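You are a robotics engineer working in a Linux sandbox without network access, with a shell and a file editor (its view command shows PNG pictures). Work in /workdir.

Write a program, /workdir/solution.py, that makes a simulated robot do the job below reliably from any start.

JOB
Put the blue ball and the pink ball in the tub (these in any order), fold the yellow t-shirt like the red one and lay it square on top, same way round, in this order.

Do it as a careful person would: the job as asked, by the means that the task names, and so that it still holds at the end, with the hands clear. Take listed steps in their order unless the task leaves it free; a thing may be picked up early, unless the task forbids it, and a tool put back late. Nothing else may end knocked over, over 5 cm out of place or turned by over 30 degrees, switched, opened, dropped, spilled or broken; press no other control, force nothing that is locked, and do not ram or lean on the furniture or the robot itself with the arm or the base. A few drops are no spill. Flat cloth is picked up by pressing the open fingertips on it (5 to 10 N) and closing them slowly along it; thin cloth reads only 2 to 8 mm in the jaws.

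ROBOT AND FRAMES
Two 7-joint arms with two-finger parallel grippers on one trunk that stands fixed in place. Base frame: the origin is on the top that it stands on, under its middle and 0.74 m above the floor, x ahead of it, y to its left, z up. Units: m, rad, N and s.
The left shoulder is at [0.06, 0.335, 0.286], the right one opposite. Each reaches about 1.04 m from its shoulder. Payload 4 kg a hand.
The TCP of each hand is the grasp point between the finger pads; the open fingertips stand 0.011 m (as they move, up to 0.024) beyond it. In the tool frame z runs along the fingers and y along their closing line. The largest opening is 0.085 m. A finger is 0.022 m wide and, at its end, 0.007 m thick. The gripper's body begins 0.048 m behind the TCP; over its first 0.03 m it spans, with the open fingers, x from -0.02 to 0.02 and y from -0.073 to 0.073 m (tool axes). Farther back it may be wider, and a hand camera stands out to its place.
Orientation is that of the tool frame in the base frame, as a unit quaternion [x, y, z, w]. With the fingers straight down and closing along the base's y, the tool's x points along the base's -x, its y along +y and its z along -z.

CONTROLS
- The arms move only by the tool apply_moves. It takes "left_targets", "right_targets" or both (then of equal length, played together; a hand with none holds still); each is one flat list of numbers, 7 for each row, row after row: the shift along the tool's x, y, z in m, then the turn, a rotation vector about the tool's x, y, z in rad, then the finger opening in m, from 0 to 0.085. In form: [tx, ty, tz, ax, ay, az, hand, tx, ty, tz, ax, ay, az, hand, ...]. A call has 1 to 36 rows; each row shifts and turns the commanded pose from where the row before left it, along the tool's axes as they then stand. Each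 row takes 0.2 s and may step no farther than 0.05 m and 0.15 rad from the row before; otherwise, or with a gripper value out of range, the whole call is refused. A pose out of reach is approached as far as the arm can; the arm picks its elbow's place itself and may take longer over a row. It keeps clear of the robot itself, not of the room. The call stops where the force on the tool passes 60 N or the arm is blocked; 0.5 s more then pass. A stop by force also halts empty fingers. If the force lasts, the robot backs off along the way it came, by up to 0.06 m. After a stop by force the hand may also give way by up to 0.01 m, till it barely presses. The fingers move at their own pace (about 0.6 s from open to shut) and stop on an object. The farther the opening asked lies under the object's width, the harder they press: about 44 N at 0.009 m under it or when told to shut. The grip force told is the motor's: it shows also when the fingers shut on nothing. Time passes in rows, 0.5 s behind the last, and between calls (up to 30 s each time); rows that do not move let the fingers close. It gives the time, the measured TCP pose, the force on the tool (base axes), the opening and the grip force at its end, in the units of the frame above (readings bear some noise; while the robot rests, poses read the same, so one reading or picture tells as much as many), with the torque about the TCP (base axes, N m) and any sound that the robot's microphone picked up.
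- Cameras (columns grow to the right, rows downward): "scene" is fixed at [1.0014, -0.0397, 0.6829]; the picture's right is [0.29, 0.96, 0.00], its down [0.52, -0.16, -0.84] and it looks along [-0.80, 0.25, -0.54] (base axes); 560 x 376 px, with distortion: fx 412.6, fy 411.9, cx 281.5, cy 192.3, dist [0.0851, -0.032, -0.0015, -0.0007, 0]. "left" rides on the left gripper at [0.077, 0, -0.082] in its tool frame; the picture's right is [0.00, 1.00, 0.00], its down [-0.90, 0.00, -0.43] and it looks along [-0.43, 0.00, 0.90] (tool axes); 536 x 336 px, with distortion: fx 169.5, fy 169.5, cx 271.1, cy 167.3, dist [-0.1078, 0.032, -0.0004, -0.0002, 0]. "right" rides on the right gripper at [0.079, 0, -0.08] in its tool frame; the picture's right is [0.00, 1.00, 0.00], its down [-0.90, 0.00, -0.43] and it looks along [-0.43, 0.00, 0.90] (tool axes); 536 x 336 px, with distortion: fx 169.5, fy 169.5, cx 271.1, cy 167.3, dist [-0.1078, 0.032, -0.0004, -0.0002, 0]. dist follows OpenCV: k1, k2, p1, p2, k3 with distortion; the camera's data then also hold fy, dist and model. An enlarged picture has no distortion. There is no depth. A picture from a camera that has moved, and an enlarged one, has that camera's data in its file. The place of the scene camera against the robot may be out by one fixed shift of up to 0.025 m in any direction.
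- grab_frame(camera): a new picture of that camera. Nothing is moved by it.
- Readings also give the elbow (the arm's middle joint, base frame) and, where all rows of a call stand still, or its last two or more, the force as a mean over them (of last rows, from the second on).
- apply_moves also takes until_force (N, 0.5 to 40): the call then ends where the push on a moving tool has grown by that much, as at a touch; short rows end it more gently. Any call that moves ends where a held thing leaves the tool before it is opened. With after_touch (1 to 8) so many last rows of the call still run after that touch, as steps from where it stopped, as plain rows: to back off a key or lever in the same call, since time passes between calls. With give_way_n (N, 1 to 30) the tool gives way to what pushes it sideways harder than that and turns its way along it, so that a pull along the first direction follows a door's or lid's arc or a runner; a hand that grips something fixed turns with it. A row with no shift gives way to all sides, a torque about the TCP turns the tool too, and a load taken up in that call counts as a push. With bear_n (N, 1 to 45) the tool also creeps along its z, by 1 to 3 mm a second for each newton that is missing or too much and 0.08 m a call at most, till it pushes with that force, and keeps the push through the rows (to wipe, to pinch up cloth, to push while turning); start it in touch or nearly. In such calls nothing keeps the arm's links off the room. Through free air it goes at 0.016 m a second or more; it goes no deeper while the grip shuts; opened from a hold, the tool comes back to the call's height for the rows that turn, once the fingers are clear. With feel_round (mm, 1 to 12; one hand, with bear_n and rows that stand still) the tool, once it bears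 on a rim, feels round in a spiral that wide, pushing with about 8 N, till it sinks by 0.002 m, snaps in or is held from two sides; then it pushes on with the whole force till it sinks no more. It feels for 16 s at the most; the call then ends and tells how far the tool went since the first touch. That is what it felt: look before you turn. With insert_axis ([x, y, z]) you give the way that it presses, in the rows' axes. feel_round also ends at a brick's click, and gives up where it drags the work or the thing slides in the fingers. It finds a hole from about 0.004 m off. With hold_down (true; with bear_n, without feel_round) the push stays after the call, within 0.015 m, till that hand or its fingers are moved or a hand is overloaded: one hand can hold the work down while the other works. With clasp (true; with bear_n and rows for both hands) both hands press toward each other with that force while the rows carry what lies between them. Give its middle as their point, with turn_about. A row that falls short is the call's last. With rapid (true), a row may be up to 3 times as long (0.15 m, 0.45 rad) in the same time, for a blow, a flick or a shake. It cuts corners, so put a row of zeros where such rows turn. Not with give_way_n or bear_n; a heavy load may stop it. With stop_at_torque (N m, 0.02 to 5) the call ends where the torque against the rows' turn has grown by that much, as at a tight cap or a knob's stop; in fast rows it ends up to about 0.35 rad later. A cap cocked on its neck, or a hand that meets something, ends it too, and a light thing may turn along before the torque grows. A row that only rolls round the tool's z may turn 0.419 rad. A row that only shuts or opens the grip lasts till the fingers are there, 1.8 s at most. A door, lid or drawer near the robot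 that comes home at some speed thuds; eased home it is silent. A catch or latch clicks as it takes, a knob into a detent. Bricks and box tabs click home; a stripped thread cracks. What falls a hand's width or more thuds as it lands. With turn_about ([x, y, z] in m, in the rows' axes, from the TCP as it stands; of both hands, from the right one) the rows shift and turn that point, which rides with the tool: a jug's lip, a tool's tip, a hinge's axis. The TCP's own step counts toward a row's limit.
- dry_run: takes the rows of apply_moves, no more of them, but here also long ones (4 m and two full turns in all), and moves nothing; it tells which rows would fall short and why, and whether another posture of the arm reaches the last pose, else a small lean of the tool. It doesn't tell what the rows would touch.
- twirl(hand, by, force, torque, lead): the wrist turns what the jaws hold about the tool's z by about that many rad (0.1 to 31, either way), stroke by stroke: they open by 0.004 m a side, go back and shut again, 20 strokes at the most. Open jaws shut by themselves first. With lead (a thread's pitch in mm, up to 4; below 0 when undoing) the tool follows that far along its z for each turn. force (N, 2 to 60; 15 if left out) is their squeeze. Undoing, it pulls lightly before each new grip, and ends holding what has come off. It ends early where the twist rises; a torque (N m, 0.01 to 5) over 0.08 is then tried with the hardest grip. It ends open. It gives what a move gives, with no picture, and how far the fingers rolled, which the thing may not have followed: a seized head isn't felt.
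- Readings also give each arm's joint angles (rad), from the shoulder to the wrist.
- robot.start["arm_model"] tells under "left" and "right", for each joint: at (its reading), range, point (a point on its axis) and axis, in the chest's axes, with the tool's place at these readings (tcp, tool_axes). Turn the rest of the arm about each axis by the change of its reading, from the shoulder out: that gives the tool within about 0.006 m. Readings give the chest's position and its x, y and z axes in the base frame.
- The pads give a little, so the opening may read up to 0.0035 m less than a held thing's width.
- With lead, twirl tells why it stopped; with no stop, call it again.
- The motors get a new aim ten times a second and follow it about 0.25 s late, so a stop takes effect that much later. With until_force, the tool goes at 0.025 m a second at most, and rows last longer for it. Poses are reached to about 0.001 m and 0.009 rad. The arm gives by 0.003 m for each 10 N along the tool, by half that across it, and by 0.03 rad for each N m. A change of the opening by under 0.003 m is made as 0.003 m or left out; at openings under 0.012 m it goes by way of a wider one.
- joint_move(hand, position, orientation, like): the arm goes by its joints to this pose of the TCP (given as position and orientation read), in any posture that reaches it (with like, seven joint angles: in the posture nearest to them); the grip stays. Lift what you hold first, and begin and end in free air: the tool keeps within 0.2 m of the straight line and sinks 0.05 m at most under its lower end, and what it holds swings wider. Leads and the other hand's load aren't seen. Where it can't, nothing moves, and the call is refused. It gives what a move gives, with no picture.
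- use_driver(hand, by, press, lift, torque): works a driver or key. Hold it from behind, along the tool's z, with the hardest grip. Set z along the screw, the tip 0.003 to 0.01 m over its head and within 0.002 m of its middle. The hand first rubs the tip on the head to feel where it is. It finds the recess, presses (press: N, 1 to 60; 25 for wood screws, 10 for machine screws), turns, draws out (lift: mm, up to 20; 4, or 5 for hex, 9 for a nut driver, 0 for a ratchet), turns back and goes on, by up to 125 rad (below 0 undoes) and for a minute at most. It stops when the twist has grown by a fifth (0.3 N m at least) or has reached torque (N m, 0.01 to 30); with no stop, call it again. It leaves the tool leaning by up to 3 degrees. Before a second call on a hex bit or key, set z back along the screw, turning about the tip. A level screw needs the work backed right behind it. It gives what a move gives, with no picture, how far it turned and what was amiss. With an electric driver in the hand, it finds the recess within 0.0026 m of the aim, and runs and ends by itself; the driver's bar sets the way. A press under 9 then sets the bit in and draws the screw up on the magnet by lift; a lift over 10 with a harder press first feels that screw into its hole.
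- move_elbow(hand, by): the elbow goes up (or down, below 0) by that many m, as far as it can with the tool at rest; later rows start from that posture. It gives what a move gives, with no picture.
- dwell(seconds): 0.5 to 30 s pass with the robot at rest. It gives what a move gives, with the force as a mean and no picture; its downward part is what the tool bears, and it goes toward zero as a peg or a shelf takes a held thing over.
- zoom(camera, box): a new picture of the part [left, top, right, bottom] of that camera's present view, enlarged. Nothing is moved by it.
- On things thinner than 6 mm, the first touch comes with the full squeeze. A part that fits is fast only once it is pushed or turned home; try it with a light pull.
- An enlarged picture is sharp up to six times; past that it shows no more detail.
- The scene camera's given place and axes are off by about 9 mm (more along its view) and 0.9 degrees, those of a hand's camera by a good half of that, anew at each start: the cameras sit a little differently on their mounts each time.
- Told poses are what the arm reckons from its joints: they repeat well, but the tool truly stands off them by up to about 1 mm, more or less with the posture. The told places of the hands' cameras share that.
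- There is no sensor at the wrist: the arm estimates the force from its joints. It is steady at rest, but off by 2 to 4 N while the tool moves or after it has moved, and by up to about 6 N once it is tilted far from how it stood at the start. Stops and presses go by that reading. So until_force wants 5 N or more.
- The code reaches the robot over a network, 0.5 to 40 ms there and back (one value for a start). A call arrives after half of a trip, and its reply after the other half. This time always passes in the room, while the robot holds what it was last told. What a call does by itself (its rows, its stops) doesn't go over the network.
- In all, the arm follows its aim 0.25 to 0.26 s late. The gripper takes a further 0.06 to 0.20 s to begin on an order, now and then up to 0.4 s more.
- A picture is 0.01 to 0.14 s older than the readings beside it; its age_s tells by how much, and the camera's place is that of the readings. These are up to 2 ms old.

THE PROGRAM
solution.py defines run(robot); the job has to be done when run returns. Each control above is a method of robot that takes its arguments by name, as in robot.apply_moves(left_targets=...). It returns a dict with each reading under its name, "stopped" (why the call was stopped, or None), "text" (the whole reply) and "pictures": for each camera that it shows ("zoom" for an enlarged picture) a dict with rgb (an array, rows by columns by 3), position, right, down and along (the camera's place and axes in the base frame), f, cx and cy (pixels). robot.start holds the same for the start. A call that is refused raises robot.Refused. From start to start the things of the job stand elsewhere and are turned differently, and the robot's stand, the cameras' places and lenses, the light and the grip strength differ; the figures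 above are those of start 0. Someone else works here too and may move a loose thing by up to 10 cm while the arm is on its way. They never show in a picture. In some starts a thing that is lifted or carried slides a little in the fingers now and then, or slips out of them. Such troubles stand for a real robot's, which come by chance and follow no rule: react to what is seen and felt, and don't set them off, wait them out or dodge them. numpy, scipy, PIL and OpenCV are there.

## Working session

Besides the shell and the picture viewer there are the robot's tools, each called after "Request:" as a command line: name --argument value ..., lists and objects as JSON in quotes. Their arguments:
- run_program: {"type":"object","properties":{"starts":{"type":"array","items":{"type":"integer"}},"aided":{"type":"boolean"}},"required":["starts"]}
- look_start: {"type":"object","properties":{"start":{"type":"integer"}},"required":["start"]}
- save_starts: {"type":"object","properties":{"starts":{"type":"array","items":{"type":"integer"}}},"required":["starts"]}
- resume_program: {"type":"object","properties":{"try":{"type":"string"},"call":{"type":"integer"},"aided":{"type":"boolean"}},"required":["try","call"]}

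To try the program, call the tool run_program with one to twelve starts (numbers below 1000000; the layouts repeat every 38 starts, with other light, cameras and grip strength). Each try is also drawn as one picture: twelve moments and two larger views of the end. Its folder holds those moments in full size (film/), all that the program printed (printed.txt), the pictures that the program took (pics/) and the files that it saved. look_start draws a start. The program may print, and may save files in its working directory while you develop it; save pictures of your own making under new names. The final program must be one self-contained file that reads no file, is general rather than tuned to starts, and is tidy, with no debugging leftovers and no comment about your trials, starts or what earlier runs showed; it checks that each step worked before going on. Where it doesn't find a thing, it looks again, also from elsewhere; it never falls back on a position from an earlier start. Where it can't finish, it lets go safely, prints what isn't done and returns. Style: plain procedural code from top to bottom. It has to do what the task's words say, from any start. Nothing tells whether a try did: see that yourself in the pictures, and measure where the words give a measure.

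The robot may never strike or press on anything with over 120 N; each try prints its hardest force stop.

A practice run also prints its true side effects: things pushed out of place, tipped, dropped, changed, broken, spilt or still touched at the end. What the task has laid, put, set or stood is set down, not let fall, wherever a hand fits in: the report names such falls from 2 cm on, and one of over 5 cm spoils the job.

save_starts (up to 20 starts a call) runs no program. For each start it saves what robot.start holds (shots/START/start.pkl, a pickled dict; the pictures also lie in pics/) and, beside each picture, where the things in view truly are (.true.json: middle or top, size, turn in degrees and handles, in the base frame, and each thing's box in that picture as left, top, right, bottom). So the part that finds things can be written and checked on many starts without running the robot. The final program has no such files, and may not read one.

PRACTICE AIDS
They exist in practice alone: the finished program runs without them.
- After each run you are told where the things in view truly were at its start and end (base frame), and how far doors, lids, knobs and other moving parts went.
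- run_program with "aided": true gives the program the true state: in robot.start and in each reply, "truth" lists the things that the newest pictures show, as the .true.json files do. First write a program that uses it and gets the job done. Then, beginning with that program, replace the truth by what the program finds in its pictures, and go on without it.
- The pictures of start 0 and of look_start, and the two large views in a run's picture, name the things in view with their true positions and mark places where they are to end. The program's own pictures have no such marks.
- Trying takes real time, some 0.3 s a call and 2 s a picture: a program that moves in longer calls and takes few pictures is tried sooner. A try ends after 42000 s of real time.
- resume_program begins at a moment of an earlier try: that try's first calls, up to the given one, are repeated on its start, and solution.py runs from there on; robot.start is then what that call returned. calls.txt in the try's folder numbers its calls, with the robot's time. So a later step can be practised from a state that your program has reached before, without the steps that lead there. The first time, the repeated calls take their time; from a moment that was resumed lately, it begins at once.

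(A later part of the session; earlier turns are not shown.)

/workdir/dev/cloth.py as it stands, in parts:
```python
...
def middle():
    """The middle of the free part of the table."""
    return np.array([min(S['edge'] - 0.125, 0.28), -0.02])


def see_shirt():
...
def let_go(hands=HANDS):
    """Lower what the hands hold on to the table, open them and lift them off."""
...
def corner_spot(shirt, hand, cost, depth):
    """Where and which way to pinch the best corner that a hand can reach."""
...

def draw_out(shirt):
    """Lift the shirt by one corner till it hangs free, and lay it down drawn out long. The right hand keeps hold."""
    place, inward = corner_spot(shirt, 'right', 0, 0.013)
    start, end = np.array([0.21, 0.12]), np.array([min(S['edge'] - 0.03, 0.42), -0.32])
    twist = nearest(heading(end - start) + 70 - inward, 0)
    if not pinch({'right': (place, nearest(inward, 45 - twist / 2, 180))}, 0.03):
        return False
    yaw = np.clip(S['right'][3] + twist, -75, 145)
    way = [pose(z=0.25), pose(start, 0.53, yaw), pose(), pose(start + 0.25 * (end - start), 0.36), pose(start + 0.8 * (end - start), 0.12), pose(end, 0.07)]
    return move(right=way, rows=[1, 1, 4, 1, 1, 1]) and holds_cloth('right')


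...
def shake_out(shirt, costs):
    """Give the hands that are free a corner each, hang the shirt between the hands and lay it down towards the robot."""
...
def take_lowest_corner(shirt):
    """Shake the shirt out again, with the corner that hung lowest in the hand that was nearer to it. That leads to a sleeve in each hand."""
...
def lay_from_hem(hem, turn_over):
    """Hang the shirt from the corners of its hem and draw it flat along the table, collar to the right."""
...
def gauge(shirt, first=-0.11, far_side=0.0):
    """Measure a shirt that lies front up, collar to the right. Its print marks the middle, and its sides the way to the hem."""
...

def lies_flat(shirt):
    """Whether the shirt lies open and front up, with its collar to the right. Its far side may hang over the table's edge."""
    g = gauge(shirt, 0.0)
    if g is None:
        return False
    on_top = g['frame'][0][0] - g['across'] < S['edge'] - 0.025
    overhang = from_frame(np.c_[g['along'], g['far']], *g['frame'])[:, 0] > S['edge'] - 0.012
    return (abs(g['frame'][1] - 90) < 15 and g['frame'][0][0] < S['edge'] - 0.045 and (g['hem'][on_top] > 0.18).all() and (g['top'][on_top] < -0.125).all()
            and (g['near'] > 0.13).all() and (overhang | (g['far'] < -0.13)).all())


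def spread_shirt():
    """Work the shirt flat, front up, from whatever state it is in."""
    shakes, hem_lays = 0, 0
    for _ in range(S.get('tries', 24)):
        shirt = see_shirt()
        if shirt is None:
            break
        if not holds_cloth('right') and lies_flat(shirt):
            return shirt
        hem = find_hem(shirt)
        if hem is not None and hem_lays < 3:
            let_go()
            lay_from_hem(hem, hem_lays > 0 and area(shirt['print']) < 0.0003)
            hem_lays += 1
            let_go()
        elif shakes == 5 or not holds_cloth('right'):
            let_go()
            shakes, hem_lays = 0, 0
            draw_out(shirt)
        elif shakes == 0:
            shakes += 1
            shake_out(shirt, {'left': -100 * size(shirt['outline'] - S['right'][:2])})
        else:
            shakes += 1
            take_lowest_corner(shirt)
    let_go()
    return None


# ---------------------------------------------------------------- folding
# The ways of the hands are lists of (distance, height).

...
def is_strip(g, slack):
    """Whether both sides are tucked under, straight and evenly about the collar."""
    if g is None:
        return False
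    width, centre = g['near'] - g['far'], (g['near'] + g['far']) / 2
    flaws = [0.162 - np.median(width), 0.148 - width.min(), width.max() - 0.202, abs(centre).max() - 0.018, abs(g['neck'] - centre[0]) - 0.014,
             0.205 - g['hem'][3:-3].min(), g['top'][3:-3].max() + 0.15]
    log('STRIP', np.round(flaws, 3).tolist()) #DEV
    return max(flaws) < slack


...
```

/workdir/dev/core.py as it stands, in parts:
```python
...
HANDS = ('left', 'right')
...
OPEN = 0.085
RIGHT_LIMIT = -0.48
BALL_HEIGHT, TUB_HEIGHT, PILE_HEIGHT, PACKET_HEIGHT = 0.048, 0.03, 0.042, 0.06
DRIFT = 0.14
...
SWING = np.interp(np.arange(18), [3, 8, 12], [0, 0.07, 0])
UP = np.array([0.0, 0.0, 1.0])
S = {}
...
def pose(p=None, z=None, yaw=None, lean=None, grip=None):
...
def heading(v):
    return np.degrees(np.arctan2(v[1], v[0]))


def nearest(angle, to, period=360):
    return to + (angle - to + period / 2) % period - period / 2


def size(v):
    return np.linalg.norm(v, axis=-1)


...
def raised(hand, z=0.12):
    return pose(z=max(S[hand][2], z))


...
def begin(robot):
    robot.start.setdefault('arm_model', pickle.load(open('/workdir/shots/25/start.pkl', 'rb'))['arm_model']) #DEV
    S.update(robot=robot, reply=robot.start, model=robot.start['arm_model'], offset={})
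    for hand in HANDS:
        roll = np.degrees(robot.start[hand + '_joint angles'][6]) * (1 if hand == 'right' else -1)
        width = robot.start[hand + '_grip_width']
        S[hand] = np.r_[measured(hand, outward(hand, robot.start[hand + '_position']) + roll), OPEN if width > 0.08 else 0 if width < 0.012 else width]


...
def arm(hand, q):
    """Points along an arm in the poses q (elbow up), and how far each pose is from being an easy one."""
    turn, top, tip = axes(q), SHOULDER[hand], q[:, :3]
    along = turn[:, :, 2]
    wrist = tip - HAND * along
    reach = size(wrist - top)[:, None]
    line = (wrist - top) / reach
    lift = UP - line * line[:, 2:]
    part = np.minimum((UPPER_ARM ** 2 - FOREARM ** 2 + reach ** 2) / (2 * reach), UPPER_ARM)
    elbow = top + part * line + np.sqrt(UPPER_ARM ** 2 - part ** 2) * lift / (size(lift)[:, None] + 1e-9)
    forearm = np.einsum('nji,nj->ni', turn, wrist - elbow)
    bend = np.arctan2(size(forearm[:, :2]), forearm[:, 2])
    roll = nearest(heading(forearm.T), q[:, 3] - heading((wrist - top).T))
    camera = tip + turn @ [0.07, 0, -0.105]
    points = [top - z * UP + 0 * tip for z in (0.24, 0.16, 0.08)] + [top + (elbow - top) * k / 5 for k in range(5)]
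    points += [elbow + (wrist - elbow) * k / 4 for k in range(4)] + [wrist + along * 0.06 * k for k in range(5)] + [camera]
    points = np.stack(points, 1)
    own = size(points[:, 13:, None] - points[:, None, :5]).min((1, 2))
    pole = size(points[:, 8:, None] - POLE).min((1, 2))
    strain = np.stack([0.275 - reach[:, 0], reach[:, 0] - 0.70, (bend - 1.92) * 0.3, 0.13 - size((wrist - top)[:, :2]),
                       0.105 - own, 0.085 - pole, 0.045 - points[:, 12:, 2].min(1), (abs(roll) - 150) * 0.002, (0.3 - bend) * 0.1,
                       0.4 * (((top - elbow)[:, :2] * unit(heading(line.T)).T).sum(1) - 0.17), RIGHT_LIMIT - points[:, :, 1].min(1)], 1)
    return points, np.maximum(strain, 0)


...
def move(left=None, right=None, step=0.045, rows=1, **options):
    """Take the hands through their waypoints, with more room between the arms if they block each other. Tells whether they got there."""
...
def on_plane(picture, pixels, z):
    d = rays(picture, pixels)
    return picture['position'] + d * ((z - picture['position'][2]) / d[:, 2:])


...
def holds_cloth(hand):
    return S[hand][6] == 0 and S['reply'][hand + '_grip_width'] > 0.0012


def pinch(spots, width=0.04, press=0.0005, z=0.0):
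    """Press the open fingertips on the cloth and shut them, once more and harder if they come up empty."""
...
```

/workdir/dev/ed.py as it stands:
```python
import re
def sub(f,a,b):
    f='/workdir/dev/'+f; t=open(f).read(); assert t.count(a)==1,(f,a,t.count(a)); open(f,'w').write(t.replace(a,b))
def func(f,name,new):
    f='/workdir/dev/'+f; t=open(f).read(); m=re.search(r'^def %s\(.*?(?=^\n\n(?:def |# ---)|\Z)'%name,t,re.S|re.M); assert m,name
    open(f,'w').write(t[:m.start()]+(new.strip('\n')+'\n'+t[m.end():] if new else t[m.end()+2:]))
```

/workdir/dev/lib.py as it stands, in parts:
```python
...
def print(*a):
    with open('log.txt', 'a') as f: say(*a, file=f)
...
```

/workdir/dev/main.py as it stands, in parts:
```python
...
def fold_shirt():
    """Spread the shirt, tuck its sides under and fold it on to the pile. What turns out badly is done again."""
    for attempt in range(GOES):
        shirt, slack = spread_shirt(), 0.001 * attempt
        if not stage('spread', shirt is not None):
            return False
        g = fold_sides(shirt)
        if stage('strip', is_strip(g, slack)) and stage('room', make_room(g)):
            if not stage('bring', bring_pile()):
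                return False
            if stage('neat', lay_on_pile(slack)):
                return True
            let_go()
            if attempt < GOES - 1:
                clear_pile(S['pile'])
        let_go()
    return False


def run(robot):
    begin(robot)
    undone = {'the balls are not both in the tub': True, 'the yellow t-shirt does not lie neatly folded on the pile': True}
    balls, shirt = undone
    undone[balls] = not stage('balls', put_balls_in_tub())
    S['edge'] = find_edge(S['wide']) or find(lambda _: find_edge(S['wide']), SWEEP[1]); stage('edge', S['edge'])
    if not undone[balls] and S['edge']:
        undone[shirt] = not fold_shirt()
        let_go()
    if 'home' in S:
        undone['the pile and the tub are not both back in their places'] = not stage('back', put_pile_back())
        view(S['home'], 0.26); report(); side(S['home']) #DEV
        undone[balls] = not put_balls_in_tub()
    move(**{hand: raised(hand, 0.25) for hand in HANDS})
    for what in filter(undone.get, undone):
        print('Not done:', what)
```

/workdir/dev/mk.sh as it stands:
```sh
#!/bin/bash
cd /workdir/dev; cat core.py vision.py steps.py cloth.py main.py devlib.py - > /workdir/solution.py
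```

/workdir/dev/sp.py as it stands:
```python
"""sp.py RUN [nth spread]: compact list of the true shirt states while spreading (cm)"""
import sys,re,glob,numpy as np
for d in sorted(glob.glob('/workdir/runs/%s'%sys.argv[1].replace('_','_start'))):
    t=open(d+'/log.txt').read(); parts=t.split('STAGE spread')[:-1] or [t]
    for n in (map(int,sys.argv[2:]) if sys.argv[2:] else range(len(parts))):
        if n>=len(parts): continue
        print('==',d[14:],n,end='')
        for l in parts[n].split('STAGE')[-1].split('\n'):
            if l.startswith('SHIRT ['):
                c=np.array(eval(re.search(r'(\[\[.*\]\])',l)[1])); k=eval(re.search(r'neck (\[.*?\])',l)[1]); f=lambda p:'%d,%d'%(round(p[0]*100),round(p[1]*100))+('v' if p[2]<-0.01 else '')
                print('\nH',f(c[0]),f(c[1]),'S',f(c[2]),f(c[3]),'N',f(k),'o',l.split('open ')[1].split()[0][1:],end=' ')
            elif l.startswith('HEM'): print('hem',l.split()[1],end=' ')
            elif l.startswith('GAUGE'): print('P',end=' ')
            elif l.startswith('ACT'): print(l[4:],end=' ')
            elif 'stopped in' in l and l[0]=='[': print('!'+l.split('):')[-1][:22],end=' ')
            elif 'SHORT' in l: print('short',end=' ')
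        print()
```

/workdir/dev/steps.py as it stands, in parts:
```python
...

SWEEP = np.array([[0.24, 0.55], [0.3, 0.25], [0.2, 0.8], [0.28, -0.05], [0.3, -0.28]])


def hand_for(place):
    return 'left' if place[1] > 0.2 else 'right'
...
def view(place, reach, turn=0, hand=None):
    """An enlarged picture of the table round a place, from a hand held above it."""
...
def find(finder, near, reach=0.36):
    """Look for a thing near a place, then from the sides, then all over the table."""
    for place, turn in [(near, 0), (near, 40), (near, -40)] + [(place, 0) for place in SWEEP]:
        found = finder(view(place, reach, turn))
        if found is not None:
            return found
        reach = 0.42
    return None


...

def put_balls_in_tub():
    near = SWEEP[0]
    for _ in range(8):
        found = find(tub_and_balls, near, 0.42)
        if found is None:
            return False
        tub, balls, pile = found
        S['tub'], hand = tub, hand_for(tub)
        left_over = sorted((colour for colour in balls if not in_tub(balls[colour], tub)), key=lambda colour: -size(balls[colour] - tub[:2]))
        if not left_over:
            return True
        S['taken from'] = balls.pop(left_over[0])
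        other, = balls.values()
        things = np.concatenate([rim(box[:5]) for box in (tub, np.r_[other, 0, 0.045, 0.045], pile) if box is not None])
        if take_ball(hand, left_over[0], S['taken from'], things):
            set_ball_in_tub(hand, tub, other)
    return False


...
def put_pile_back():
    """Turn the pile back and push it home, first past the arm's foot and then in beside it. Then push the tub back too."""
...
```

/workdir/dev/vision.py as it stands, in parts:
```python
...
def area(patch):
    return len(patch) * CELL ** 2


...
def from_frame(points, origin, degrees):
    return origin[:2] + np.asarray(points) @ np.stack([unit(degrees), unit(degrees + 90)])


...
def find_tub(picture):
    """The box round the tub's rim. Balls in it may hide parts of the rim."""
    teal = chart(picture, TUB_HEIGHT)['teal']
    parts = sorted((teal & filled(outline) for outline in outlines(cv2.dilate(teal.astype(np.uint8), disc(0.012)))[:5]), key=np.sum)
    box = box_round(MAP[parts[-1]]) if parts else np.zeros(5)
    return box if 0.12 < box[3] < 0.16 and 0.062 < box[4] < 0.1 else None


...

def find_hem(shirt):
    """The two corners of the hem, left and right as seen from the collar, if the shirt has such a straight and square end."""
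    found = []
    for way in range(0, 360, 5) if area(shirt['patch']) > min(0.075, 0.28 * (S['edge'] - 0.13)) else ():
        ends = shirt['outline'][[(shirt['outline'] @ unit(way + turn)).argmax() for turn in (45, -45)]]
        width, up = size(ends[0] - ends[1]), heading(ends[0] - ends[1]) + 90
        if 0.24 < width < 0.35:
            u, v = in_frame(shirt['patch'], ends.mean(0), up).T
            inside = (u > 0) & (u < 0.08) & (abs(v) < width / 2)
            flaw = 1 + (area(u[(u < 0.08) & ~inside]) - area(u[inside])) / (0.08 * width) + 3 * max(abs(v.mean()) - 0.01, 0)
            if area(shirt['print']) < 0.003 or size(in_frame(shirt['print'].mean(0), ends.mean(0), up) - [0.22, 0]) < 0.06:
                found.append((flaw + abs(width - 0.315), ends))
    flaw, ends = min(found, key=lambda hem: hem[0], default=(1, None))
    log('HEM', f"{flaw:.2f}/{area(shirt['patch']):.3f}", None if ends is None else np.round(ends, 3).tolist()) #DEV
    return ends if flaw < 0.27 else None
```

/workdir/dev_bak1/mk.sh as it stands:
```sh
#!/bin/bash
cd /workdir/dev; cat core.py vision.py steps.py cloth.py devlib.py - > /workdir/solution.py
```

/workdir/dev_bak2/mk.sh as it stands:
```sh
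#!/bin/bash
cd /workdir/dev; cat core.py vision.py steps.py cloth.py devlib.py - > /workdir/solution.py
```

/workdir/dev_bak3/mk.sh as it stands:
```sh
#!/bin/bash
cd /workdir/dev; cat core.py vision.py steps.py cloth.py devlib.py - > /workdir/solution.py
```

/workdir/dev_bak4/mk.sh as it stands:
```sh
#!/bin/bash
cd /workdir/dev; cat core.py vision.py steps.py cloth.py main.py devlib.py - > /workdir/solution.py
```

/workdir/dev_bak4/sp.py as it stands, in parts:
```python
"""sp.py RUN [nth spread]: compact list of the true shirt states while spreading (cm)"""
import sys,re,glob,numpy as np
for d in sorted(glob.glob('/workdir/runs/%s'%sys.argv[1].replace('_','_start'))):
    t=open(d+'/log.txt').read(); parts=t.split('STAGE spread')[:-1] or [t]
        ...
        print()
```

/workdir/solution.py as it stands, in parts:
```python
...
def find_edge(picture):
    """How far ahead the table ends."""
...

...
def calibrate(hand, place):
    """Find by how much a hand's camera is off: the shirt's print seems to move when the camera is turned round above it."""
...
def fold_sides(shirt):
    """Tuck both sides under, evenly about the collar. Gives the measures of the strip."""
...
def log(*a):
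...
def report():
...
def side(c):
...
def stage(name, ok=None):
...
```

View /workdir/view/a.png

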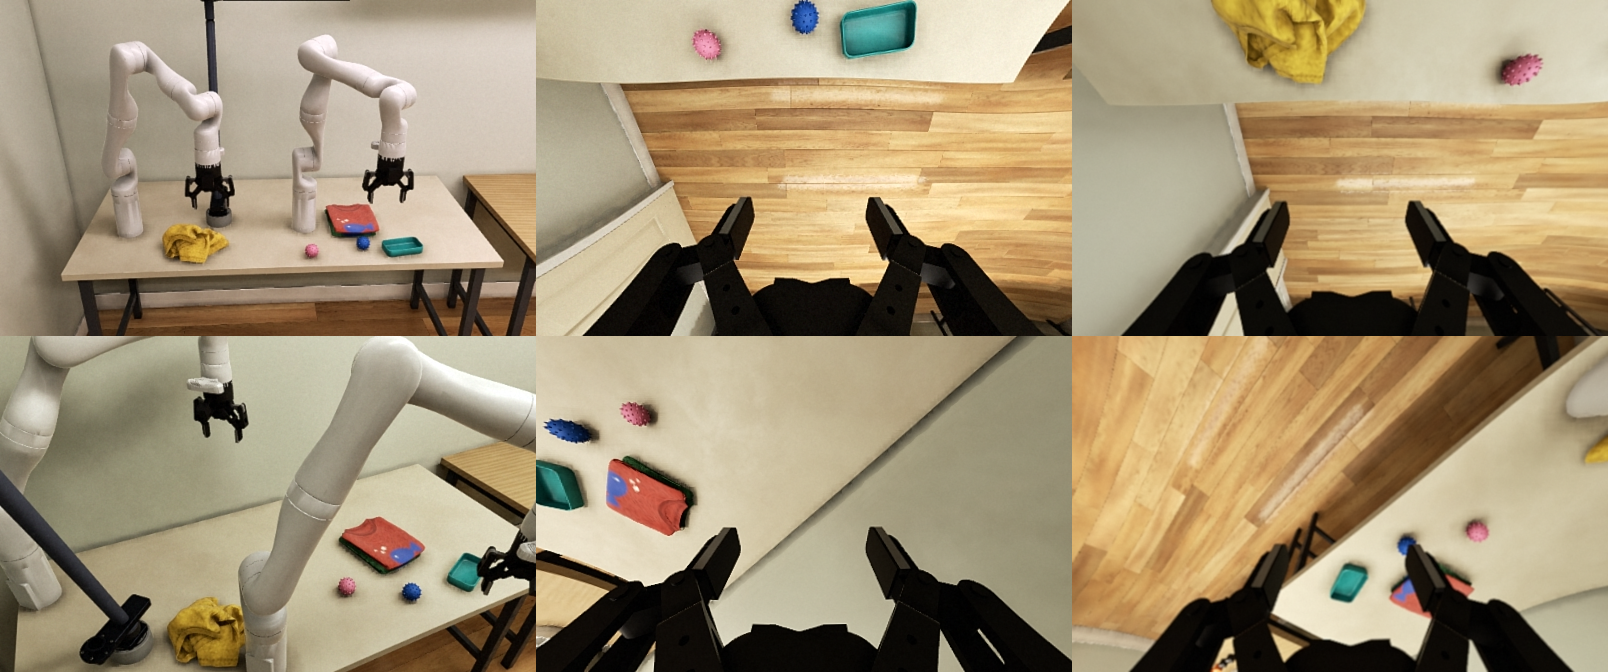

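```bash
cd /workdir/dev && python - <<'E'
from ed import *
func('cloth.py','draw_out','''
def draw_out(shirt, cost):
    """Lift the shirt by one corner till it hangs free, and lay it down drawn out long. The right hand keeps hold."""
    place, inward = corner_spot(shirt, 'right', cost, 0.013)
    log('ACT', f"D{np.round(place * 100).astype(int)}") #DEV
    start, end = np.array([0.21, 0.12]), np.array([np.interp(S['edge'], [0.33, 0.46], [0.255, 0.42]), -0.32])
    twist = nearest(heading(end - start) + 70 - inward, 0)
    if not pinch({'right': (place, nearest(inward, 45 - twist / 2, 180))}, 0.03):
        return
    yaw = np.clip(S['right'][3] + twist, -75, 145)
    way = [pose(z=0.25), pose(start, 0.53, yaw), pose(), pose(start + 0.25 * (end - start), 0.36), pose(start + 0.8 * (end - start), 0.12), pose(end, 0.07)]
    if not move(right=way, rows=[1, 1, 4, 1, 1, 1]):
        let_go()
''')
func('cloth.py','spread_shirt','''
def spread_shirt():
    """Work the shirt flat, front up, from whatever state it is in."""
    shakes, hem_lays = 0, 0
    for _ in range(S.get('tries', 26)):
        shirt = see_shirt()
        if shirt is None:
            move(right=raised('right', 0.2))
            let_go()
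            shirt = find(find_shirt, middle())
        if shirt is None or not holds_cloth('right') and lies_flat(shirt, 0.008 * max(hem_lays - 1, 0)):
            return shirt
        hem, far_end = find_hem(shirt), -100 * size(shirt['outline'] - S['right'][:2]) * holds_cloth('right')
        if hem is not None and hem_lays < 4:
            let_go()
            lay_from_hem(hem, hem_lays > 0 and area(shirt['print']) < 0.0003)
            hem_lays += 1
            let_go()
        elif not holds_cloth('right') or shakes == 4 or shakes > 0 and area(shirt['patch']) < 0.78 * open_area():
            let_go()
            shakes, hem_lays = 0, 0
            draw_out(shirt, far_end / 3)
        elif shakes == 0:
            shakes += 1
            shake_out(shirt, {'left': far_end})
        else:
            shakes += 1
            take_lowest_corner(shirt)
    let_go()
    return None
''')
func('cloth.py','lies_flat','''
def lies_flat(shirt, slack):
    """Whether the shirt lies open and front up, with its collar to the right. Its far side may hang over the table's edge."""
    g = gauge(shirt, 0.0)
    if g is None or abs(g['frame'][1] - 90) > 15 or g['frame'][0][0] > S['edge'] - 0.045:
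        return False
    on_top = g['frame'][0][0] - g['across'] < S['edge'] - 0.025
    overhang = from_frame(np.c_[g['along'], g['far']], *g['frame'])[:, 0] > S['edge'] - 0.012
    flaws = [0.188 - g['hem'][on_top].min(), 0.145 + g['top'][on_top].max(), 0.18 + np.median(g['top'][on_top]),
             0.14 - g['near'].min(), 0.152 - np.median(g['near']), 0.138 + g['far'][~overhang].max(initial=-1)]
    log('FLAT', np.round(flaws, 3).tolist()) #DEV
    return max(flaws) < slack
''')
sub('cloth.py',"""    flaws = [0.162 - np.median(width), 0.148 - width.min(), width.max() - 0.202, abs(centre).max() - 0.018, abs(g['neck'] - centre[0]) - 0.014,""",
"""    flaws = [0.162 - np.median(width), 0.148 - np.sort(width)[1], width.max() - 0.202, abs(centre).max() - 0.022, abs(g['neck'] - centre[0]) - 0.016,""")
sub('vision.py',"min(0.075, 0.28 * (S['edge'] - 0.13))","open_area()")
sub('vision.py','def find_hem(shirt):','''def open_area():
    """How much of the table the shirt covers at least once it has fallen open."""
    return min(0.075, 0.28 * (S['edge'] - 0.13))


def find_hem(shirt):''')
sub('core.py',"RIGHT_LIMIT - points[:, :, 1].min(1)","S['wall'] - points[:, :, 1].min(1)")
sub('core.py',"RIGHT_LIMIT = -0.48\n","")
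sub('core.py',"offset={})","offset={}, wall=-0.48)")
sub('steps.py',"""def put_balls_in_tub():
    near = SWEEP[0]
""","""def put_balls_in_tub(near):
""")
E
cd /workdir; ./dev/mk.sh </dev/null; python - <<'E'
import pickle,sys,json
sys.path.insert(0,'.')
from solution import *
for k in range(38):
    s=pickle.load(open(f'shots/{k}/start.pkl','rb'))
    print(k,[None if (t:=find_tub(p)) is None else np.round(t[:2],2).tolist() for p in s['pictures'].values()],end='; ')
s=pickle.load(open(f'shots/19/start.pkl','rb')); print({k:v for k,v in s.items() if 'position' in k or 'joint' in k})
print([(t['name'],t.get('centre')) for t in json.load(open('shots/19/pics/000_scene.true.json'))] )
print('wall',on_plane(s['pictures']['left'],[[490,0],[200,245]],0),'edge',on_plane(s['pictures']['right'],[[508,0],[205,270]],0))
E
```

```text
0 [[0.37, 0.63], None, [0.36, 0.66]]; 1 [None, None, [0.32, 0.72]]; 2 [None, None, [0.25, 0.66]]; 3 [[0.35, 0.73], None, [0.34, 0.75]]; 4 [None, None, [0.37, 0.72]]; 5 [[0.23, 0.74], None, [0.24, 0.74]]; 6 [[0.42, 0.66], [0.41, 0.6], [0.42, 0.64]]; 7 [None, None, [0.29, 0.57]]; 8 [[0.32, 0.77], None, [0.33, 0.74]]; 9 [None, [0.36, 0.67], [0.36, 0.69]]; 10 [[0.25, 0.66], None, [0.24, 0.68]]; 11 [[0.33, 0.75], None, [0.34, 0.73]]; 12 [[0.34, 0.72], None, [0.34, 0.71]]; 13 [None, None, [0.39, 0.69]]; 14 [None, None, [0.32, 0.7]]; 15 [[0.34, 0.63], None, [0.34, 0.61]]; 16 [[0.34, 0.6], [0.34, 0.57], [0.34, 0.58]]; 17 [None, None, [0.32, 0.72]]; 18 [[0.37, 0.68], None, [0.38, 0.7]]; 19 [[0.51, -0.76], [0.53, -0.77], None]; 20 [[0.3, 0.61], None, [0.32, 0.62]]; 21 [[0.3, 0.67], None, [0.29, 0.7]]; 22 [None, None, [0.32, 0.61]]; 23 [[0.34, 0.58], [0.33, 0.55], [0.34, 0.56]]; 24 [[0.32, 0.76], None, [0.33, 0.77]]; 25 [[0.38, 0.57], [0.38, 0.56], [0.38, 0.58]];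 26 [[0.34, 0.66], None, [0.31, 0.7]]; 27 [[0.37, 0.65], None, [0.35, 0.64]]; 28 [[0.36, 0.56], [0.38, 0.55], [0.38, 0.58]]; 29 [None, [0.4, 0.52], [0.39, 0.54]]; 30 [[0.33, 0.6], [0.3, 0.56], [0.3, 0.6]]; 31 [[0.37, 0.58], None, [0.36, 0.59]]; 32 [[0.39, 0.54], None, [0.36, 0.56]]; 33 [[0.38, 0.7], None, [0.4, 0.7]]; 34 [[0.34, 0.74], None, [0.35, 0.73]]; 35 [[0.39, 0.71], None, [0.36, 0.71]]; 36 [[0.43, 0.57], [0.4, 0.56], [0.41, 0.58]]; 37 [[0.22, 0.48], [0.24, 0.46], None]; {'left_position': [0.4567, -0.0535, 0.3692], 'left_joint angles': [0.775, 0.609, 0.021, 0.81, -0.012, 1.723, 2.382], 'right_position': [0.2089, -0.7814, 0.2654], 'right_joint angles': [-0.979, 0.443, 0.424, 1.456, -0.185, 1.285, -1.723], 'chest position': [0.0002, 0.0001, 0.2857]}Traceback (most recent call last):
  File "<stdin>", line 8, in <module>
TypeError: string indices must be integers, not 'str'
```

```bash
cd /workdir/dev && python - <<'E'
from ed import *
sub('steps.py',"[(place, 0) for place in SWEEP]","[(place, 0) for place in S['sweep']]")
sub('steps.py',"SWEEP = np.array([[0.24, 0.55], [0.3, 0.25], [0.2, 0.8], [0.28, -0.05], [0.3, -0.28]])\n\n\n","")
sub('core.py',"UP = np.array","SWEEP = np.array([[0.24, 0.55], [0.3, 0.25], [0.2, 0.8], [0.28, -0.05], [0.3, -0.28]])\nUP = np.array")
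sub('core.py',"wall=-0.48)","wall=-0.48, sweep=SWEEP)")
func('main.py','run','''
def run(robot):
    begin(robot)
    tubs = [tub for tub in map(find_tub, robot.start['pictures'].values()) if tub is not None]
    table_ahead = not tubs or tubs[0][1] > 0
    if not table_ahead:
        S.update(wall=-np.inf, sweep=np.outer([0.75, 0.9, 0.55], tubs[0][:2]))
    undone = {'the balls are not both in the tub': True, 'the yellow t-shirt does not lie neatly folded on the pile': True}
    balls, shirt = undone
    undone[balls] = not stage('balls', put_balls_in_tub())
    if table_ahead and not undone[balls]:
        S['edge'] = find_edge(S['wide']) or find(lambda _: find_edge(S['wide']), SWEEP[1]); stage('edge', S['edge'])
        undone[shirt] = S['edge'] is None or not fold_shirt()
    if 'home' in S:
        undone['the pile and the tub are not both back in their places'] = not stage('back', put_pile_back())
        view(S['home'], 0.26); report(); side(S['home']) #DEV
        undone[balls] = not put_balls_in_tub()
    move(**{hand: raised(hand, 0.25) for hand in HANDS})
    for what in filter(undone.get, undone):
        print('Not done:', what)
''')
sub('steps.py',"""def put_balls_in_tub(near):
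""","""def put_balls_in_tub():
""")
sub('steps.py',"find(tub_and_balls, near, 0.42)","find(tub_and_balls, S['sweep'][0], 0.42)")
sub('main.py',"""        g = fold_sides(shirt)
""","""        for hand in HANDS:
            if hand not in S['offset']:
                calibrate(hand, shirt['print'].mean(0))
        g = fold_sides(see_shirt() or shirt)
""")
E
./mk.sh </dev/null; python -c "import ast;ast.parse(open('/workdir/solution.py').read())"; cat main.py | sed -n 1,45p
```

```text
# ---------------------------------------------------------------- the job

def lay_on_pile(slack):
    """Fold the strip on to the pile at its station and square it up. Tells whether it lies neatly."""
    pile, g = S['pile'], gauge(see_shirt(), far_side=0.5)
    if not is_strip(g, slack + 0.008) or not stage('page', fold_onto_pile(g, pile)):
        return False
    p = gauge_packet(pile)
    for _ in range(2):
        if p is None or abs(p['tips'][:, 0] + 0.114).max() > 0.045 or size(packet_shift(p)) < (0.012 if is_neat(p) else 0.004):
            break
        stage('square', square_up(p, pile))
        let_go()
        p = gauge_packet(pile)
    return is_neat(p)


def fold_shirt():
    """Spread the shirt, tuck its sides under and fold it on to the pile. What turns out badly is done again."""
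    for attempt in range(GOES):
        shirt, slack = spread_shirt(), 0.001 * attempt
        if not stage('spread', shirt is not None):
            return False
        for hand in HANDS:
            if hand not in S['offset']:
                calibrate(hand, shirt['print'].mean(0))
        g = fold_sides(see_shirt() or shirt)
        if stage('strip', is_strip(g, slack)) and stage('room', make_room(g)):
            if not stage('bring', bring_pile()):
                return False
            if stage('neat', lay_on_pile(slack)):
                return True
            let_go()
            if attempt < GOES - 1:
                clear_pile(S['pile'])
        let_go()
    return False


def run(robot):
    begin(robot)
    tubs = [tub for tub in map(find_tub, robot.start['pictures'].values()) if tub is not None]
    table_ahead = not tubs or tubs[0][1] > 0
```

```bash
cd /workdir/dev && printf "GOES = 2\nS['tries'] = 13\n" > /tmp/dev.py && ./mk.sh < /tmp/dev.py
```

```text
(no output)
```

Request:
run_program --starts '[2,12,21,27,37,9,31,19]' --aided true

```text
start 2: the program ran to its end; ended at 286 s after 130 calls; force stops 0; side effects: ld tee on the floor; picture: runs/055_start2/film.png
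truly, at the start (base frame, m): blue ball middle [0.22, 0.53, 0.024], turned -43.0 degrees; tub top [0.24, 0.667, 0.004], turned 100.0 degrees; pink ball middle [0.259, 0.34, 0.024], turned 57.0 degrees; yellow t-shirt middle [0.182, -0.089, 0.029], its own corners (two of the hem, then the upper outer ends) [[0.255, -0.069, 0.002], [0.225, -0.057, 0.001], [0.125, -0.115, 0.001], [0.273, -0.033, 0.002]], the middle of its top edge [0.246, -0.117, 0.036], 23% lying open; tub middle [0.24, 0.667, 0.015], turned 100.0 degrees
truly, at the end (base frame, m): blue ball middle [0.223, 0.706, 0.03], turned 16.0 degrees; tub top [0.24, 0.668, 0.004], turned 100.0 degrees; pink ball middle [0.249, 0.648, 0.028], turned -103.0 degrees; yellow t-shirt middle [0.326, 0.113, -0.721], its own corners (two of the hem, then the upper outer ends) [[0.385, 0.168, -0.706], [0.286, -0.034, -0.704], [0.268, -0.085, -0.739], [0.357, 0.327, -0.738]], the middle of its top edge [0.284, 0.133, -0.738], 26% lying open; tub middle [0.24, 0.668, 0.015], turned 100.0 degrees
balls True 57; edge 0.322 57; spread False 285; Not done: the yellow t-shirt does not lie neatly folded on the pile

start 12: the program ran to its end; ended at 587 s after 229 calls; force stops 0; side effects: none; picture: runs/055_start12/film.png
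truly, at the start (base frame, m): blue ball middle [0.373, 0.54, 0.024], turned -11.0 degrees; tub top [0.343, 0.723, 0.004], turned 81.0 degrees; pink ball middle [0.353, 0.329, 0.024], turned 6.0 degrees; yellow t-shirt middle [0.224, -0.027, 0.029], its own corners (two of the hem, then the upper outer ends) [[0.294, 0.001, 0.002], [0.264, 0.009, 0.001], [0.171, -0.059, 0.001], [0.308, 0.04, 0.002]], the middle of its top edge [0.291, -0.048, 0.036], 23% lying open; tub middle [0.343, 0.723, 0.015], turned 81.0 degrees; folded red t-shirt middle [0.094, 0.6, 0.031], turned 109.0 degrees; folded green t-shirt middle [0.085, 0.59, 0.01], turned 107.0 degrees
truly, at the end (base frame, m): blue ball middle [0.332, 0.714, 0.029], turned 51.0 degrees; tub top [0.342, 0.722, 0.004], turned 81.0 degrees; pink ball middle [0.355, 0.76, 0.029], turned 60.0 degrees; yellow t-shirt middle [0.096, 0.601, 0.055], its own corners (two of the hem, then the upper outer ends) [[0.03, 0.491, 0.043], [0.021, 0.631, 0.051], [0.024, 0.644, 0.056], [0.066, 0.617, 0.056]], the middle of its top edge [-0.006, 0.576, 0.043], 29% lying open; folded red t-shirt middle [0.085, 0.592, 0.031], turned 92.0 degrees; folded green t-shirt middle [0.078, 0.572, 0.01], turned 95.0 degrees
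balls True 50; edge 0.47000000000000003 50; spread True 299; strip True 374; room True 386; bring True 452; page True 484; neat True 494; back True 580;

start 21: the program ran to its end; ended at 797 s after 315 calls; force stops 0; side effects: none; picture: runs/055_start21/film.png
truly, at the start (base frame, m): blue ball middle [0.291, 0.577, 0.024], turned 58.0 degrees; tub top [0.284, 0.705, 0.004], turned -119.0 degrees; pink ball middle [0.278, 0.335, 0.024], turned -57.0 degrees; yellow t-shirt middle [0.205, -0.092, 0.029], its own corners (two of the hem, then the upper outer ends) [[0.28, -0.103, 0.002], [0.258, -0.081, 0.001], [0.143, -0.092, 0.001], [0.312, -0.077, 0.002]], the middle of its top edge [0.253, -0.144, 0.036], 23% lying open; tub middle [0.284, 0.705, 0.015], turned -119.0 degrees
truly, at the end (base frame, m): blue ball middle [0.29, 0.718, 0.029], turned 63.0 degrees; tub top [0.284, 0.704, 0.004], turned -119.0 degrees; pink ball middle [0.272, 0.668, 0.028], turned -21.0 degrees; yellow t-shirt middle [0.172, -0.006, 0.015], its own corners (two of the hem, then the upper outer ends) [[0.175, -0.168, 0.028], [0.249, -0.082, 0.012], [0.151, 0.214, 0.009], [0.266, -0.074, 0.002]], the middle of its top edge [0.137, 0.129, 0.006], 29% lying open; folded red t-shirt middle [0.069, 0.548, 0.031], turned 97.0 degrees; folded green t-shirt middle [0.058, 0.54, 0.01], turned 94.0 degrees; tub middle [0.284, 0.704, 0.015], turned -119.0 degrees
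balls True 50; edge 0.36800000000000005 50; spread True 166; strip True 248; room True 259; bring True 324; page True 364; square True 403; neat False 413; spread False 738; back True 788; Not done: the yellow t-shirt does not lie neatly folded on the pile

start 27: the program ran to its end; ended at 475 s after 193 calls; force stops 0; side effects: none; picture: runs/055_start27/film.png
truly, at the start (base frame, m): blue ball middle [0.332, 0.316, 0.024], turned -11.0 degrees; tub top [0.359, 0.64, 0.004], turned -84.0 degrees; pink ball middle [0.244, 0.365, 0.024], turned -53.0 degrees; yellow t-shirt middle [0.29, -0.06, 0.029], its own corners (two of the hem, then the upper outer ends) [[0.364, -0.045, 0.002], [0.335, -0.031, 0.001], [0.232, -0.082, 0.001], [0.384, -0.009, 0.002]], the middle of its top edge [0.352, -0.092, 0.036], 23% lying open; tub middle [0.359, 0.64, 0.015], turned -84.0 degrees; folded red t-shirt middle [0.157, 0.592, 0.031], turned 81.0 degrees; folded green t-shirt middle [0.147, 0.595, 0.01], turned 79.0 degrees
truly, at the end (base frame, m): blue ball middle [0.358, 0.598, 0.028], turned -58.0 degrees; tub top [0.359, 0.638, 0.004], turned -84.0 degrees; pink ball middle [0.368, 0.646, 0.03], turned 44.0 degrees; yellow t-shirt middle [0.155, 0.593, 0.054], its own corners (two of the hem, then the upper outer ends) [[0.075, 0.522, 0.048], [0.071, 0.605, 0.049], [0.116, 0.582, 0.047], [0.126, 0.61, 0.054]], the middle of its top edge [0.041, 0.567, 0.043], 30% lying open; folded red t-shirt middle [0.147, 0.591, 0.031], turned 95.0 degrees; folded green t-shirt middle [0.137, 0.573, 0.01], turned 93.0 degrees; tub middle [0.359, 0.638, 0.015], turned -84.0 degrees
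balls True 54; edge 0.426 54; spread True 164; strip True 240; room True 252; bring True 317; page True 346; neat True 356; back True 469;

start 37: the program ran to its end; ended at 403 s after 136 calls; force stops 0; side effects: none; picture: runs/055_start37/film.png
truly, at the start (base frame, m): blue ball middle [0.299, 0.131, 0.024], turned 138.0 degrees; tub top [0.237, 0.48, 0.004], turned 96.0 degrees; pink ball middle [0.295, 0.259, 0.024], turned -48.0 degrees; yellow t-shirt middle [0.259, -0.233, 0.029], its own corners (two of the hem, then the upper outer ends) [[0.334, -0.245, 0.002], [0.312, -0.222, 0.001], [0.197, -0.232, 0.001], [0.365, -0.22, 0.002]], the middle of its top edge [0.306, -0.285, 0.036], 22% lying open; tub middle [0.237, 0.48, 0.015], turned 96.0 degrees
truly, at the end (base frame, m): blue ball middle [0.232, 0.439, 0.029], turned 135.0 degrees; tub top [0.237, 0.479, 0.004], turned 96.0 degrees; pink ball middle [0.231, 0.491, 0.029], turned 30.0 degrees; yellow t-shirt middle [0.343, -0.164, 0.015], its own corners (two of the hem, then the upper outer ends) [[0.305, 0.071, 0.006], [0.261, -0.166, 0.001], [0.358, -0.304, 0.033], [0.286, -0.086, 0.001]], the middle of its top edge [0.439, -0.182, -0.019], 34% lying open; tub middle [0.237, 0.479, 0.015], turned 96.0 degrees; folded red t-shirt middle [0.044, 0.51, 0.031], turned 92.0 degrees; folded green t-shirt middle [0.034, 0.506, 0.01], turned 89.0 degrees
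balls True 60; edge 0.42 60; spread False 401; Not done: the yellow t-shirt does not lie neatly folded on the pile

start 9: the program ran to its end; ended at 478 s after 209 calls; force stops 0; side effects: none; picture: runs/055_start9/film.png
truly, at the start (base frame, m): blue ball middle [0.282, 0.327, 0.024], turned 168.0 degrees; tub top [0.356, 0.698, 0.004], turned 58.0 degrees; pink ball middle [0.439, 0.412, 0.024], turned 171.0 degrees; yellow t-shirt middle [0.208, -0.072, 0.029], its own corners (two of the hem, then the upper outer ends) [[0.284, -0.074, 0.002], [0.259, -0.054, 0.001], [0.147, -0.08, 0.001], [0.311, -0.044, 0.002]], the middle of its top edge [0.261, -0.118, 0.036], 22% lying open; tub middle [0.356, 0.698, 0.015], turned 58.0 degrees; folded red t-shirt middle [0.127, 0.591, 0.031], turned 119.0 degrees; folded green t-shirt middle [0.12, 0.587, 0.01], turned 116.0 degrees
truly, at the end (base frame, m): blue ball middle [0.363, 0.702, 0.029], turned -167.0 degrees; tub top [0.354, 0.695, 0.004], turned 57.0 degrees; pink ball middle [0.334, 0.662, 0.028], turned -140.0 degrees; yellow t-shirt middle [0.123, 0.578, 0.056], its own corners (two of the hem, then the upper outer ends) [[0.063, 0.488, 0.043], [0.026, 0.596, 0.047], [0.094, 0.56, 0.046], [0.082, 0.576, 0.052]], the middle of its top edge [0.007, 0.544, 0.039], 29% lying open; folded red t-shirt middle [0.122, 0.578, 0.031], turned 107.0 degrees; folded green t-shirt middle [0.118, 0.556, 0.01], turned 106.0 degrees
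balls True 52; edge 0.458 52; spread True 166; strip True 246; room True 260; bring True 322; page True 347; square True 374; neat True 384; back True 472;

start 31: the program ran to its end; ended at 515 s after 218 calls; force stops 0; side effects: none; picture: runs/055_start31/film.png
truly, at the start (base frame, m): blue ball middle [0.316, 0.255, 0.024], turned 129.0 degrees; tub top [0.37, 0.592, 0.004], turned 120.0 degrees; pink ball middle [0.343, 0.39, 0.024], turned 37.0 degrees; yellow t-shirt middle [0.266, -0.171, 0.029], its own corners (two of the hem, then the upper outer ends) [[0.335, -0.14, 0.002], [0.304, -0.133, 0.001], [0.214, -0.205, 0.001], [0.347, -0.101, 0.002]], the middle of its top edge [0.334, -0.189, 0.036], 22% lying open; tub middle [0.37, 0.592, 0.015], turned 120.0 degrees; folded red t-shirt middle [0.143, 0.557, 0.031], turned 82.0 degrees; folded green t-shirt middle [0.133, 0.56, 0.01], turned 80.0 degrees
truly, at the end (base frame, m): blue ball middle [0.375, 0.566, 0.028], turned -20.0 degrees; tub top [0.372, 0.59, 0.004], turned 120.0 degrees; pink ball middle [0.343, 0.62, 0.03], turned -47.0 degrees; yellow t-shirt middle [0.143, 0.56, 0.054], its own corners (two of the hem, then the upper outer ends) [[0.052, 0.528, 0.044], [0.068, 0.608, 0.047], [0.109, 0.561, 0.046], [0.11, 0.571, 0.056]], the middle of its top edge [0.018, 0.556, 0.042], 29% lying open; folded red t-shirt middle [0.137, 0.552, 0.031], turned 93.0 degrees; folded green t-shirt middle [0.128, 0.547, 0.01], turned 90.0 degrees; tub middle [0.372, 0.59, 0.015], turned 120.0 degrees
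balls True 56; edge 0.48200000000000004 56; spread True 169; strip True 250; room True 261; bring True 325; page True 360; square True 405; neat True 416; back True 506;

start 19: the program ran to its end; ended at 52 s after 28 calls; force stops 0; side effects: none; picture: runs/055_start19/film.png
truly, at the start (base frame, m): blue ball middle [0.396, -0.626, 0.024], turned -19.0 degrees; tub top [0.54, -0.77, 0.004], turned -20.0 degrees; pink ball middle [0.356, -0.455, 0.024], turned -41.0 degrees; yellow t-shirt middle [0.097, -0.163, 0.029], its own corners (two of the hem, then the upper outer ends) [[0.045, -0.218, 0.002], [0.076, -0.213, 0.001], [0.132, -0.112, 0.001], [0.048, -0.258, 0.002]], the middle of its top edge [0.027, -0.172, 0.036], 22% lying open; tub middle [0.54, -0.77, 0.015], turned -20.0 degrees
truly, at the end (base frame, m): blue ball middle [0.52, -0.774, 0.029], turned -36.0 degrees; tub top [0.54, -0.771, 0.004], turned -21.0 degrees; pink ball middle [0.568, -0.781, 0.028], turned -68.0 degrees; yellow t-shirt middle [0.097, -0.163, 0.029], its own corners (two of the hem, then the upper outer ends) [[0.045, -0.218, 0.002], [0.076, -0.213, 0.001], [0.132, -0.112, 0.001], [0.048, -0.258, 0.002]], the middle of its top edge [0.027, -0.172, 0.036], 22% lying open; folded red t-shirt middle [0.581, -0.514, 0.031], turned -34.0 degrees
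balls True 51; Not done: the yellow t-shirt does not lie neatly folded on the pile
```

```bash
cd /workdir; python dev/pack.py 055 6 | grep -v "seen ext" | sed 's/REL box.*top/top/; s/, /,/g'
```

```text
055_start12 [0.289,0.212,0.031] 178.0 top 0.079 REL centre [11,5,55] corners [[-59,-101,42],[-63,39,51],[-60,51,56],[-18,23,56]] neck [-91,-14,43]
055_start12 [0.085,0.592,0.031] 92.0 top 0.079 REL centre [11,9,55] corners [[-58,-99,43],[-63,41,51],[-59,54,56],[-18,26,56]] neck [-92,-13,43]
055_start21 [0.294,0.213,0.031] -180.0 top 0.079 REL centre [23,7,52] corners [[-83,-27,48],[-42,136,9],[-8,-26,58],[1,-13,60]] neck [-92,-13,44]
055_start21 [0.294,0.213,0.031] -180.0 top 0.077 REL centre [15,11,52] corners [[-83,-26,49],[-34,149,2],[-14,-23,57],[-6,-8,58]] neck [-102,6,43]
055_start21 [0.069,0.548,0.031] 97.0 top 0.043 REL centre [35,-562,15] corners [[18,-724,28],[102,-647,12],[41,-342,9],[120,-641,2]] neck [16,-424,6]
055_start27 [0.293,0.211,0.031] 179.0 top 0.077 REL centre [8,0,54] corners [[-78,-63,48],[-75,19,49],[-32,-8,47],[-19,20,54]] neck [-107,-15,43]
055_start27 [0.147,0.591,0.031] 95.0 top 0.077 REL centre [8,1,54] corners [[-78,-62,48],[-74,21,49],[-32,-6,47],[-19,21,54]] neck [-108,-15,43]
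055_start31 [0.291,0.212,0.031] 180.0 top 0.077 REL centre [16,6,54] corners [[-83,-16,46],[-62,62,48],[-25,11,46],[-17,15,57]] neck [-105,-5,43]
055_start31 [0.291,0.212,0.031] 179.0 top 0.076 REL centre [7,8,54] corners [[-85,-19,45],[-66,60,47],[-26,11,46],[-25,21,56]] neck [-114,10,44]
055_start31 [0.137,0.552,0.031] 93.0 top 0.076 REL centre [6,8,54] corners [[-86,-20,44],[-66,60,47],[-27,10,46],[-26,20,56]] neck [-119,10,42]
055_start9 [0.29,0.213,0.031] 179.0 top 0.081 REL centre [5,4,56] corners [[-85,-72,43],[-89,40,53],[-31,-10,46],[-36,11,52]] neck [-113,15,43]
055_start9 [0.291,0.213,0.031] 179.0 top 0.083 REL centre [-1,-2,56] corners [[-84,-69,43],[-86,44,45],[-32,-10,46],[-39,8,52]] neck [-120,-3,40]
055_start9 [0.122,0.578,0.031] 107.0 top 0.082 REL centre [1,0,56] corners [[-83,-69,43],[-87,45,47],[-32,-9,46],[-39,10,52]] neck [-120,1,39]
```

```bash
cd /workdir; ls runs/055_start2/pics | wc -l; cp view/a.png view/b.png; for s in 2 37 12; do python dev/sp.py 055_$s 0; done; python dev/sp.py 055_21 1; sed -i 's/for n,c in zip(.12BA.,c4 or \[\]): .*/pass/; s#runs/%s\*.%a\[0\]#runs/%s'"'"'%a[0].replace("_","_start")#' dev/states.py; python dev/states.py 055_37 0 99 5 0.0024
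```

```text
94
== 055_start2 0
H 26,-7 22,-6 S 12,-12 27,-3 N 25,-12 o .23 hem 1.00/0.032 D[27 -5] 
H 28,-1 29,11 S 18,6 25,-32 N 28,-16 o .38 hem 0.52/0.054 l[29  9] 
H 11,4 16,23 S 27,10 15,-22 N 19,-14 o .42 hem 0.40/0.059 D[26 10] 
H 16,4 21,-3 S 25,-32 28,8 N 30,-13 o .39 hem 0.65/0.057 l[28  6] 
H 24,12 26,-17 S 15,-21 14,21 N 20,-2 o .4 hem 0.27/0.055 
H 9,21 32,24v S 32,-6v 6,-8 N 28,-17 o .68 hem 0.26/0.093 
H 38,17v 29,-3v S 27,-8v 36,33v N 28,13v o .26 
H 38,17v 29,-3v S 27,-8v 36,33v N 28,13v o .26 
H 38,17v 29,-3v S 27,-8v 36,33v N 28,13v o .26 
== 055_start37 0
H 33,-24 31,-22 S 20,-23 36,-22 N 31,-28 o .22 hem 1.00/0.034 D[ 37 -24] 
H 31,-3 35,8 S 19,0 37,-32 N 35,-14 o .39 hem 1.00/0.055 l[34  6] 
H 18,5 15,23 S 36,10 15,-22 N 28,-14 o .49 hem 1.00/0.066 l[34  9] 
H 35,-12 31,15 S 16,23 15,-20 N 21,0 o .51 hem 1.00/0.069 l[16 20] r[ 33 -11] 
H 15,-21 26,-1 S 18,22 29,-10 N 13,0 o .31 hem 1.00/0.039 D[16 20] 
H 26,8 29,-17 S 35,-30 36,-4 N 42,-16 o .36 hem 1.00/0.052 l[26  6] 
H 13,21 19,1 S 14,-20 34,8 N 29,-16 o .48 hem 1.00/0.064 l[32  6] 
H 32,15 34,-14 S 13,-18 16,21 N 25,-2 o .49 hem 1.00/0.066 l[15 18] r[ 33 -14] 
H 25,-1 16,-22 S 30,-4 17,23 N 14,0 o .29 hem 1.00/0.038 D[16 21] 
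H 20,-16 30,5 S 30,-7 35,-31 N 43,-18 o .36 hem 1.00/0.052 l[30  3] 
H 15,1 16,20 S 31,8 14,-19 N 26,-17 o .44 hem 1.00/0.059 l[30  6] 
H 33,-17 30,11 S 16,19 13,-17 N 25,-3 o .47 hem 1.00/0.063 l[15 16] r[ 31 -17] 
H 15,-21 25,-2 S 17,23 28,-8 N 15,1 o .28 hem 1.00/0.036 D[16 22] 
== 055_start12 0
H 29,0 26,1 S 17,-6 31,4 N 29,-5 o .23 hem 1.00/0.033 D[31  3] 
H 36,-4 31,9 S 20,-5 42,-32 N 38,-16 o .39 hem 1.00/0.058 l[31  8] 
H 20,3 16,22 S 40,8 14,-21 N 32,-16 o .58 hem 0.39/0.084 l[39  8] 
H 38,-15 36,14 S 14,21 14,-21 N 24,-2 o .62 hem 0.39/0.091 l[14 20] r[ 39 -12] 
H 16,-23 31,-1 S 16,22 35,-9 N 13,1 o .35 hem 1.00/0.049 D[15 23] 
H 32,9 25,-12 S 42,-32 30,-5 N 47,-15 o .37 hem 1.00/0.055 l[33  8] 
H 13,22 25,1 S 15,-21 40,8 N 34,-16 o .58 hem 0.31/0.084 l[38  8] 
H 36,14 39,-17 S 15,-21 15,22 N 25,-2 o .6 hem 0.10/0.088 
H 13,21 44,22 S 46,-10 13,-8 N 28,-20 o .92 hem 0.03/0.139 
H 43,19 12,23 S 6,-11 48,-10v N 29,-17 o .87 P 
== 055_start21 1
H 31,5 14,3 S 16,-16 20,-26 N 20,-31 o .49 P hem 1.00/0.073 D[34  4] 
H 26,-30 19,-17 S 26,-8 26,-3 N 24,7 o .36 hem 1.00/0.054 l[25  6] 
H 13,-19 22,-11 S 24,13 17,9 N 15,21 o .35 hem 1.00/0.048 D[17 22] 
H 25,-4 33,1 S 33,-15 28,-14 N 30,-33 o .31 hem 1.00/0.047 l[29  2] 
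H 24,14 16,18 S 22,-3 22,-18 N 15,-21 o .39 hem 1.00/0.053 l[27 10] 
H 13,20 19,12 S 14,-17 24,-7 N 16,-20 o .31 hem 1.00/0.044 D[16 19] 
H 27,-32 24,-16 S 23,-7 23,0 N 30,6 o .37 hem 1.00/0.057 l[29  4] ! the held thing left t short 
H 21,-6 24,-19 S 23,-9 23,-3 N 30,4 o .27 hem 1.00/0.039 D[ 20 -20] 
H 36,-24 32,-31 S 26,-8 36,-7 N 28,-4 o .25 hem 1.00/0.041 l[29 -3] 
H 23,-15 17,-18 S 13,3 16,7 N 15,16 o .31 hem 1.00/0.044 D[17 17] 
H 27,2 31,-3 S 19,-17 28,-20 N 32,-33 o .36 hem 1.00/0.057 l[25  1] 
H 19,19 19,8 S 17,-15 18,-8 N 16,-20 o .35 hem 1.00/0.044 D[14 18] 
H 32,-30 39,-22v S 23,3 12,-12 N 23,-8 o .4 hem 1.00/0.058 l[23  2] 
```

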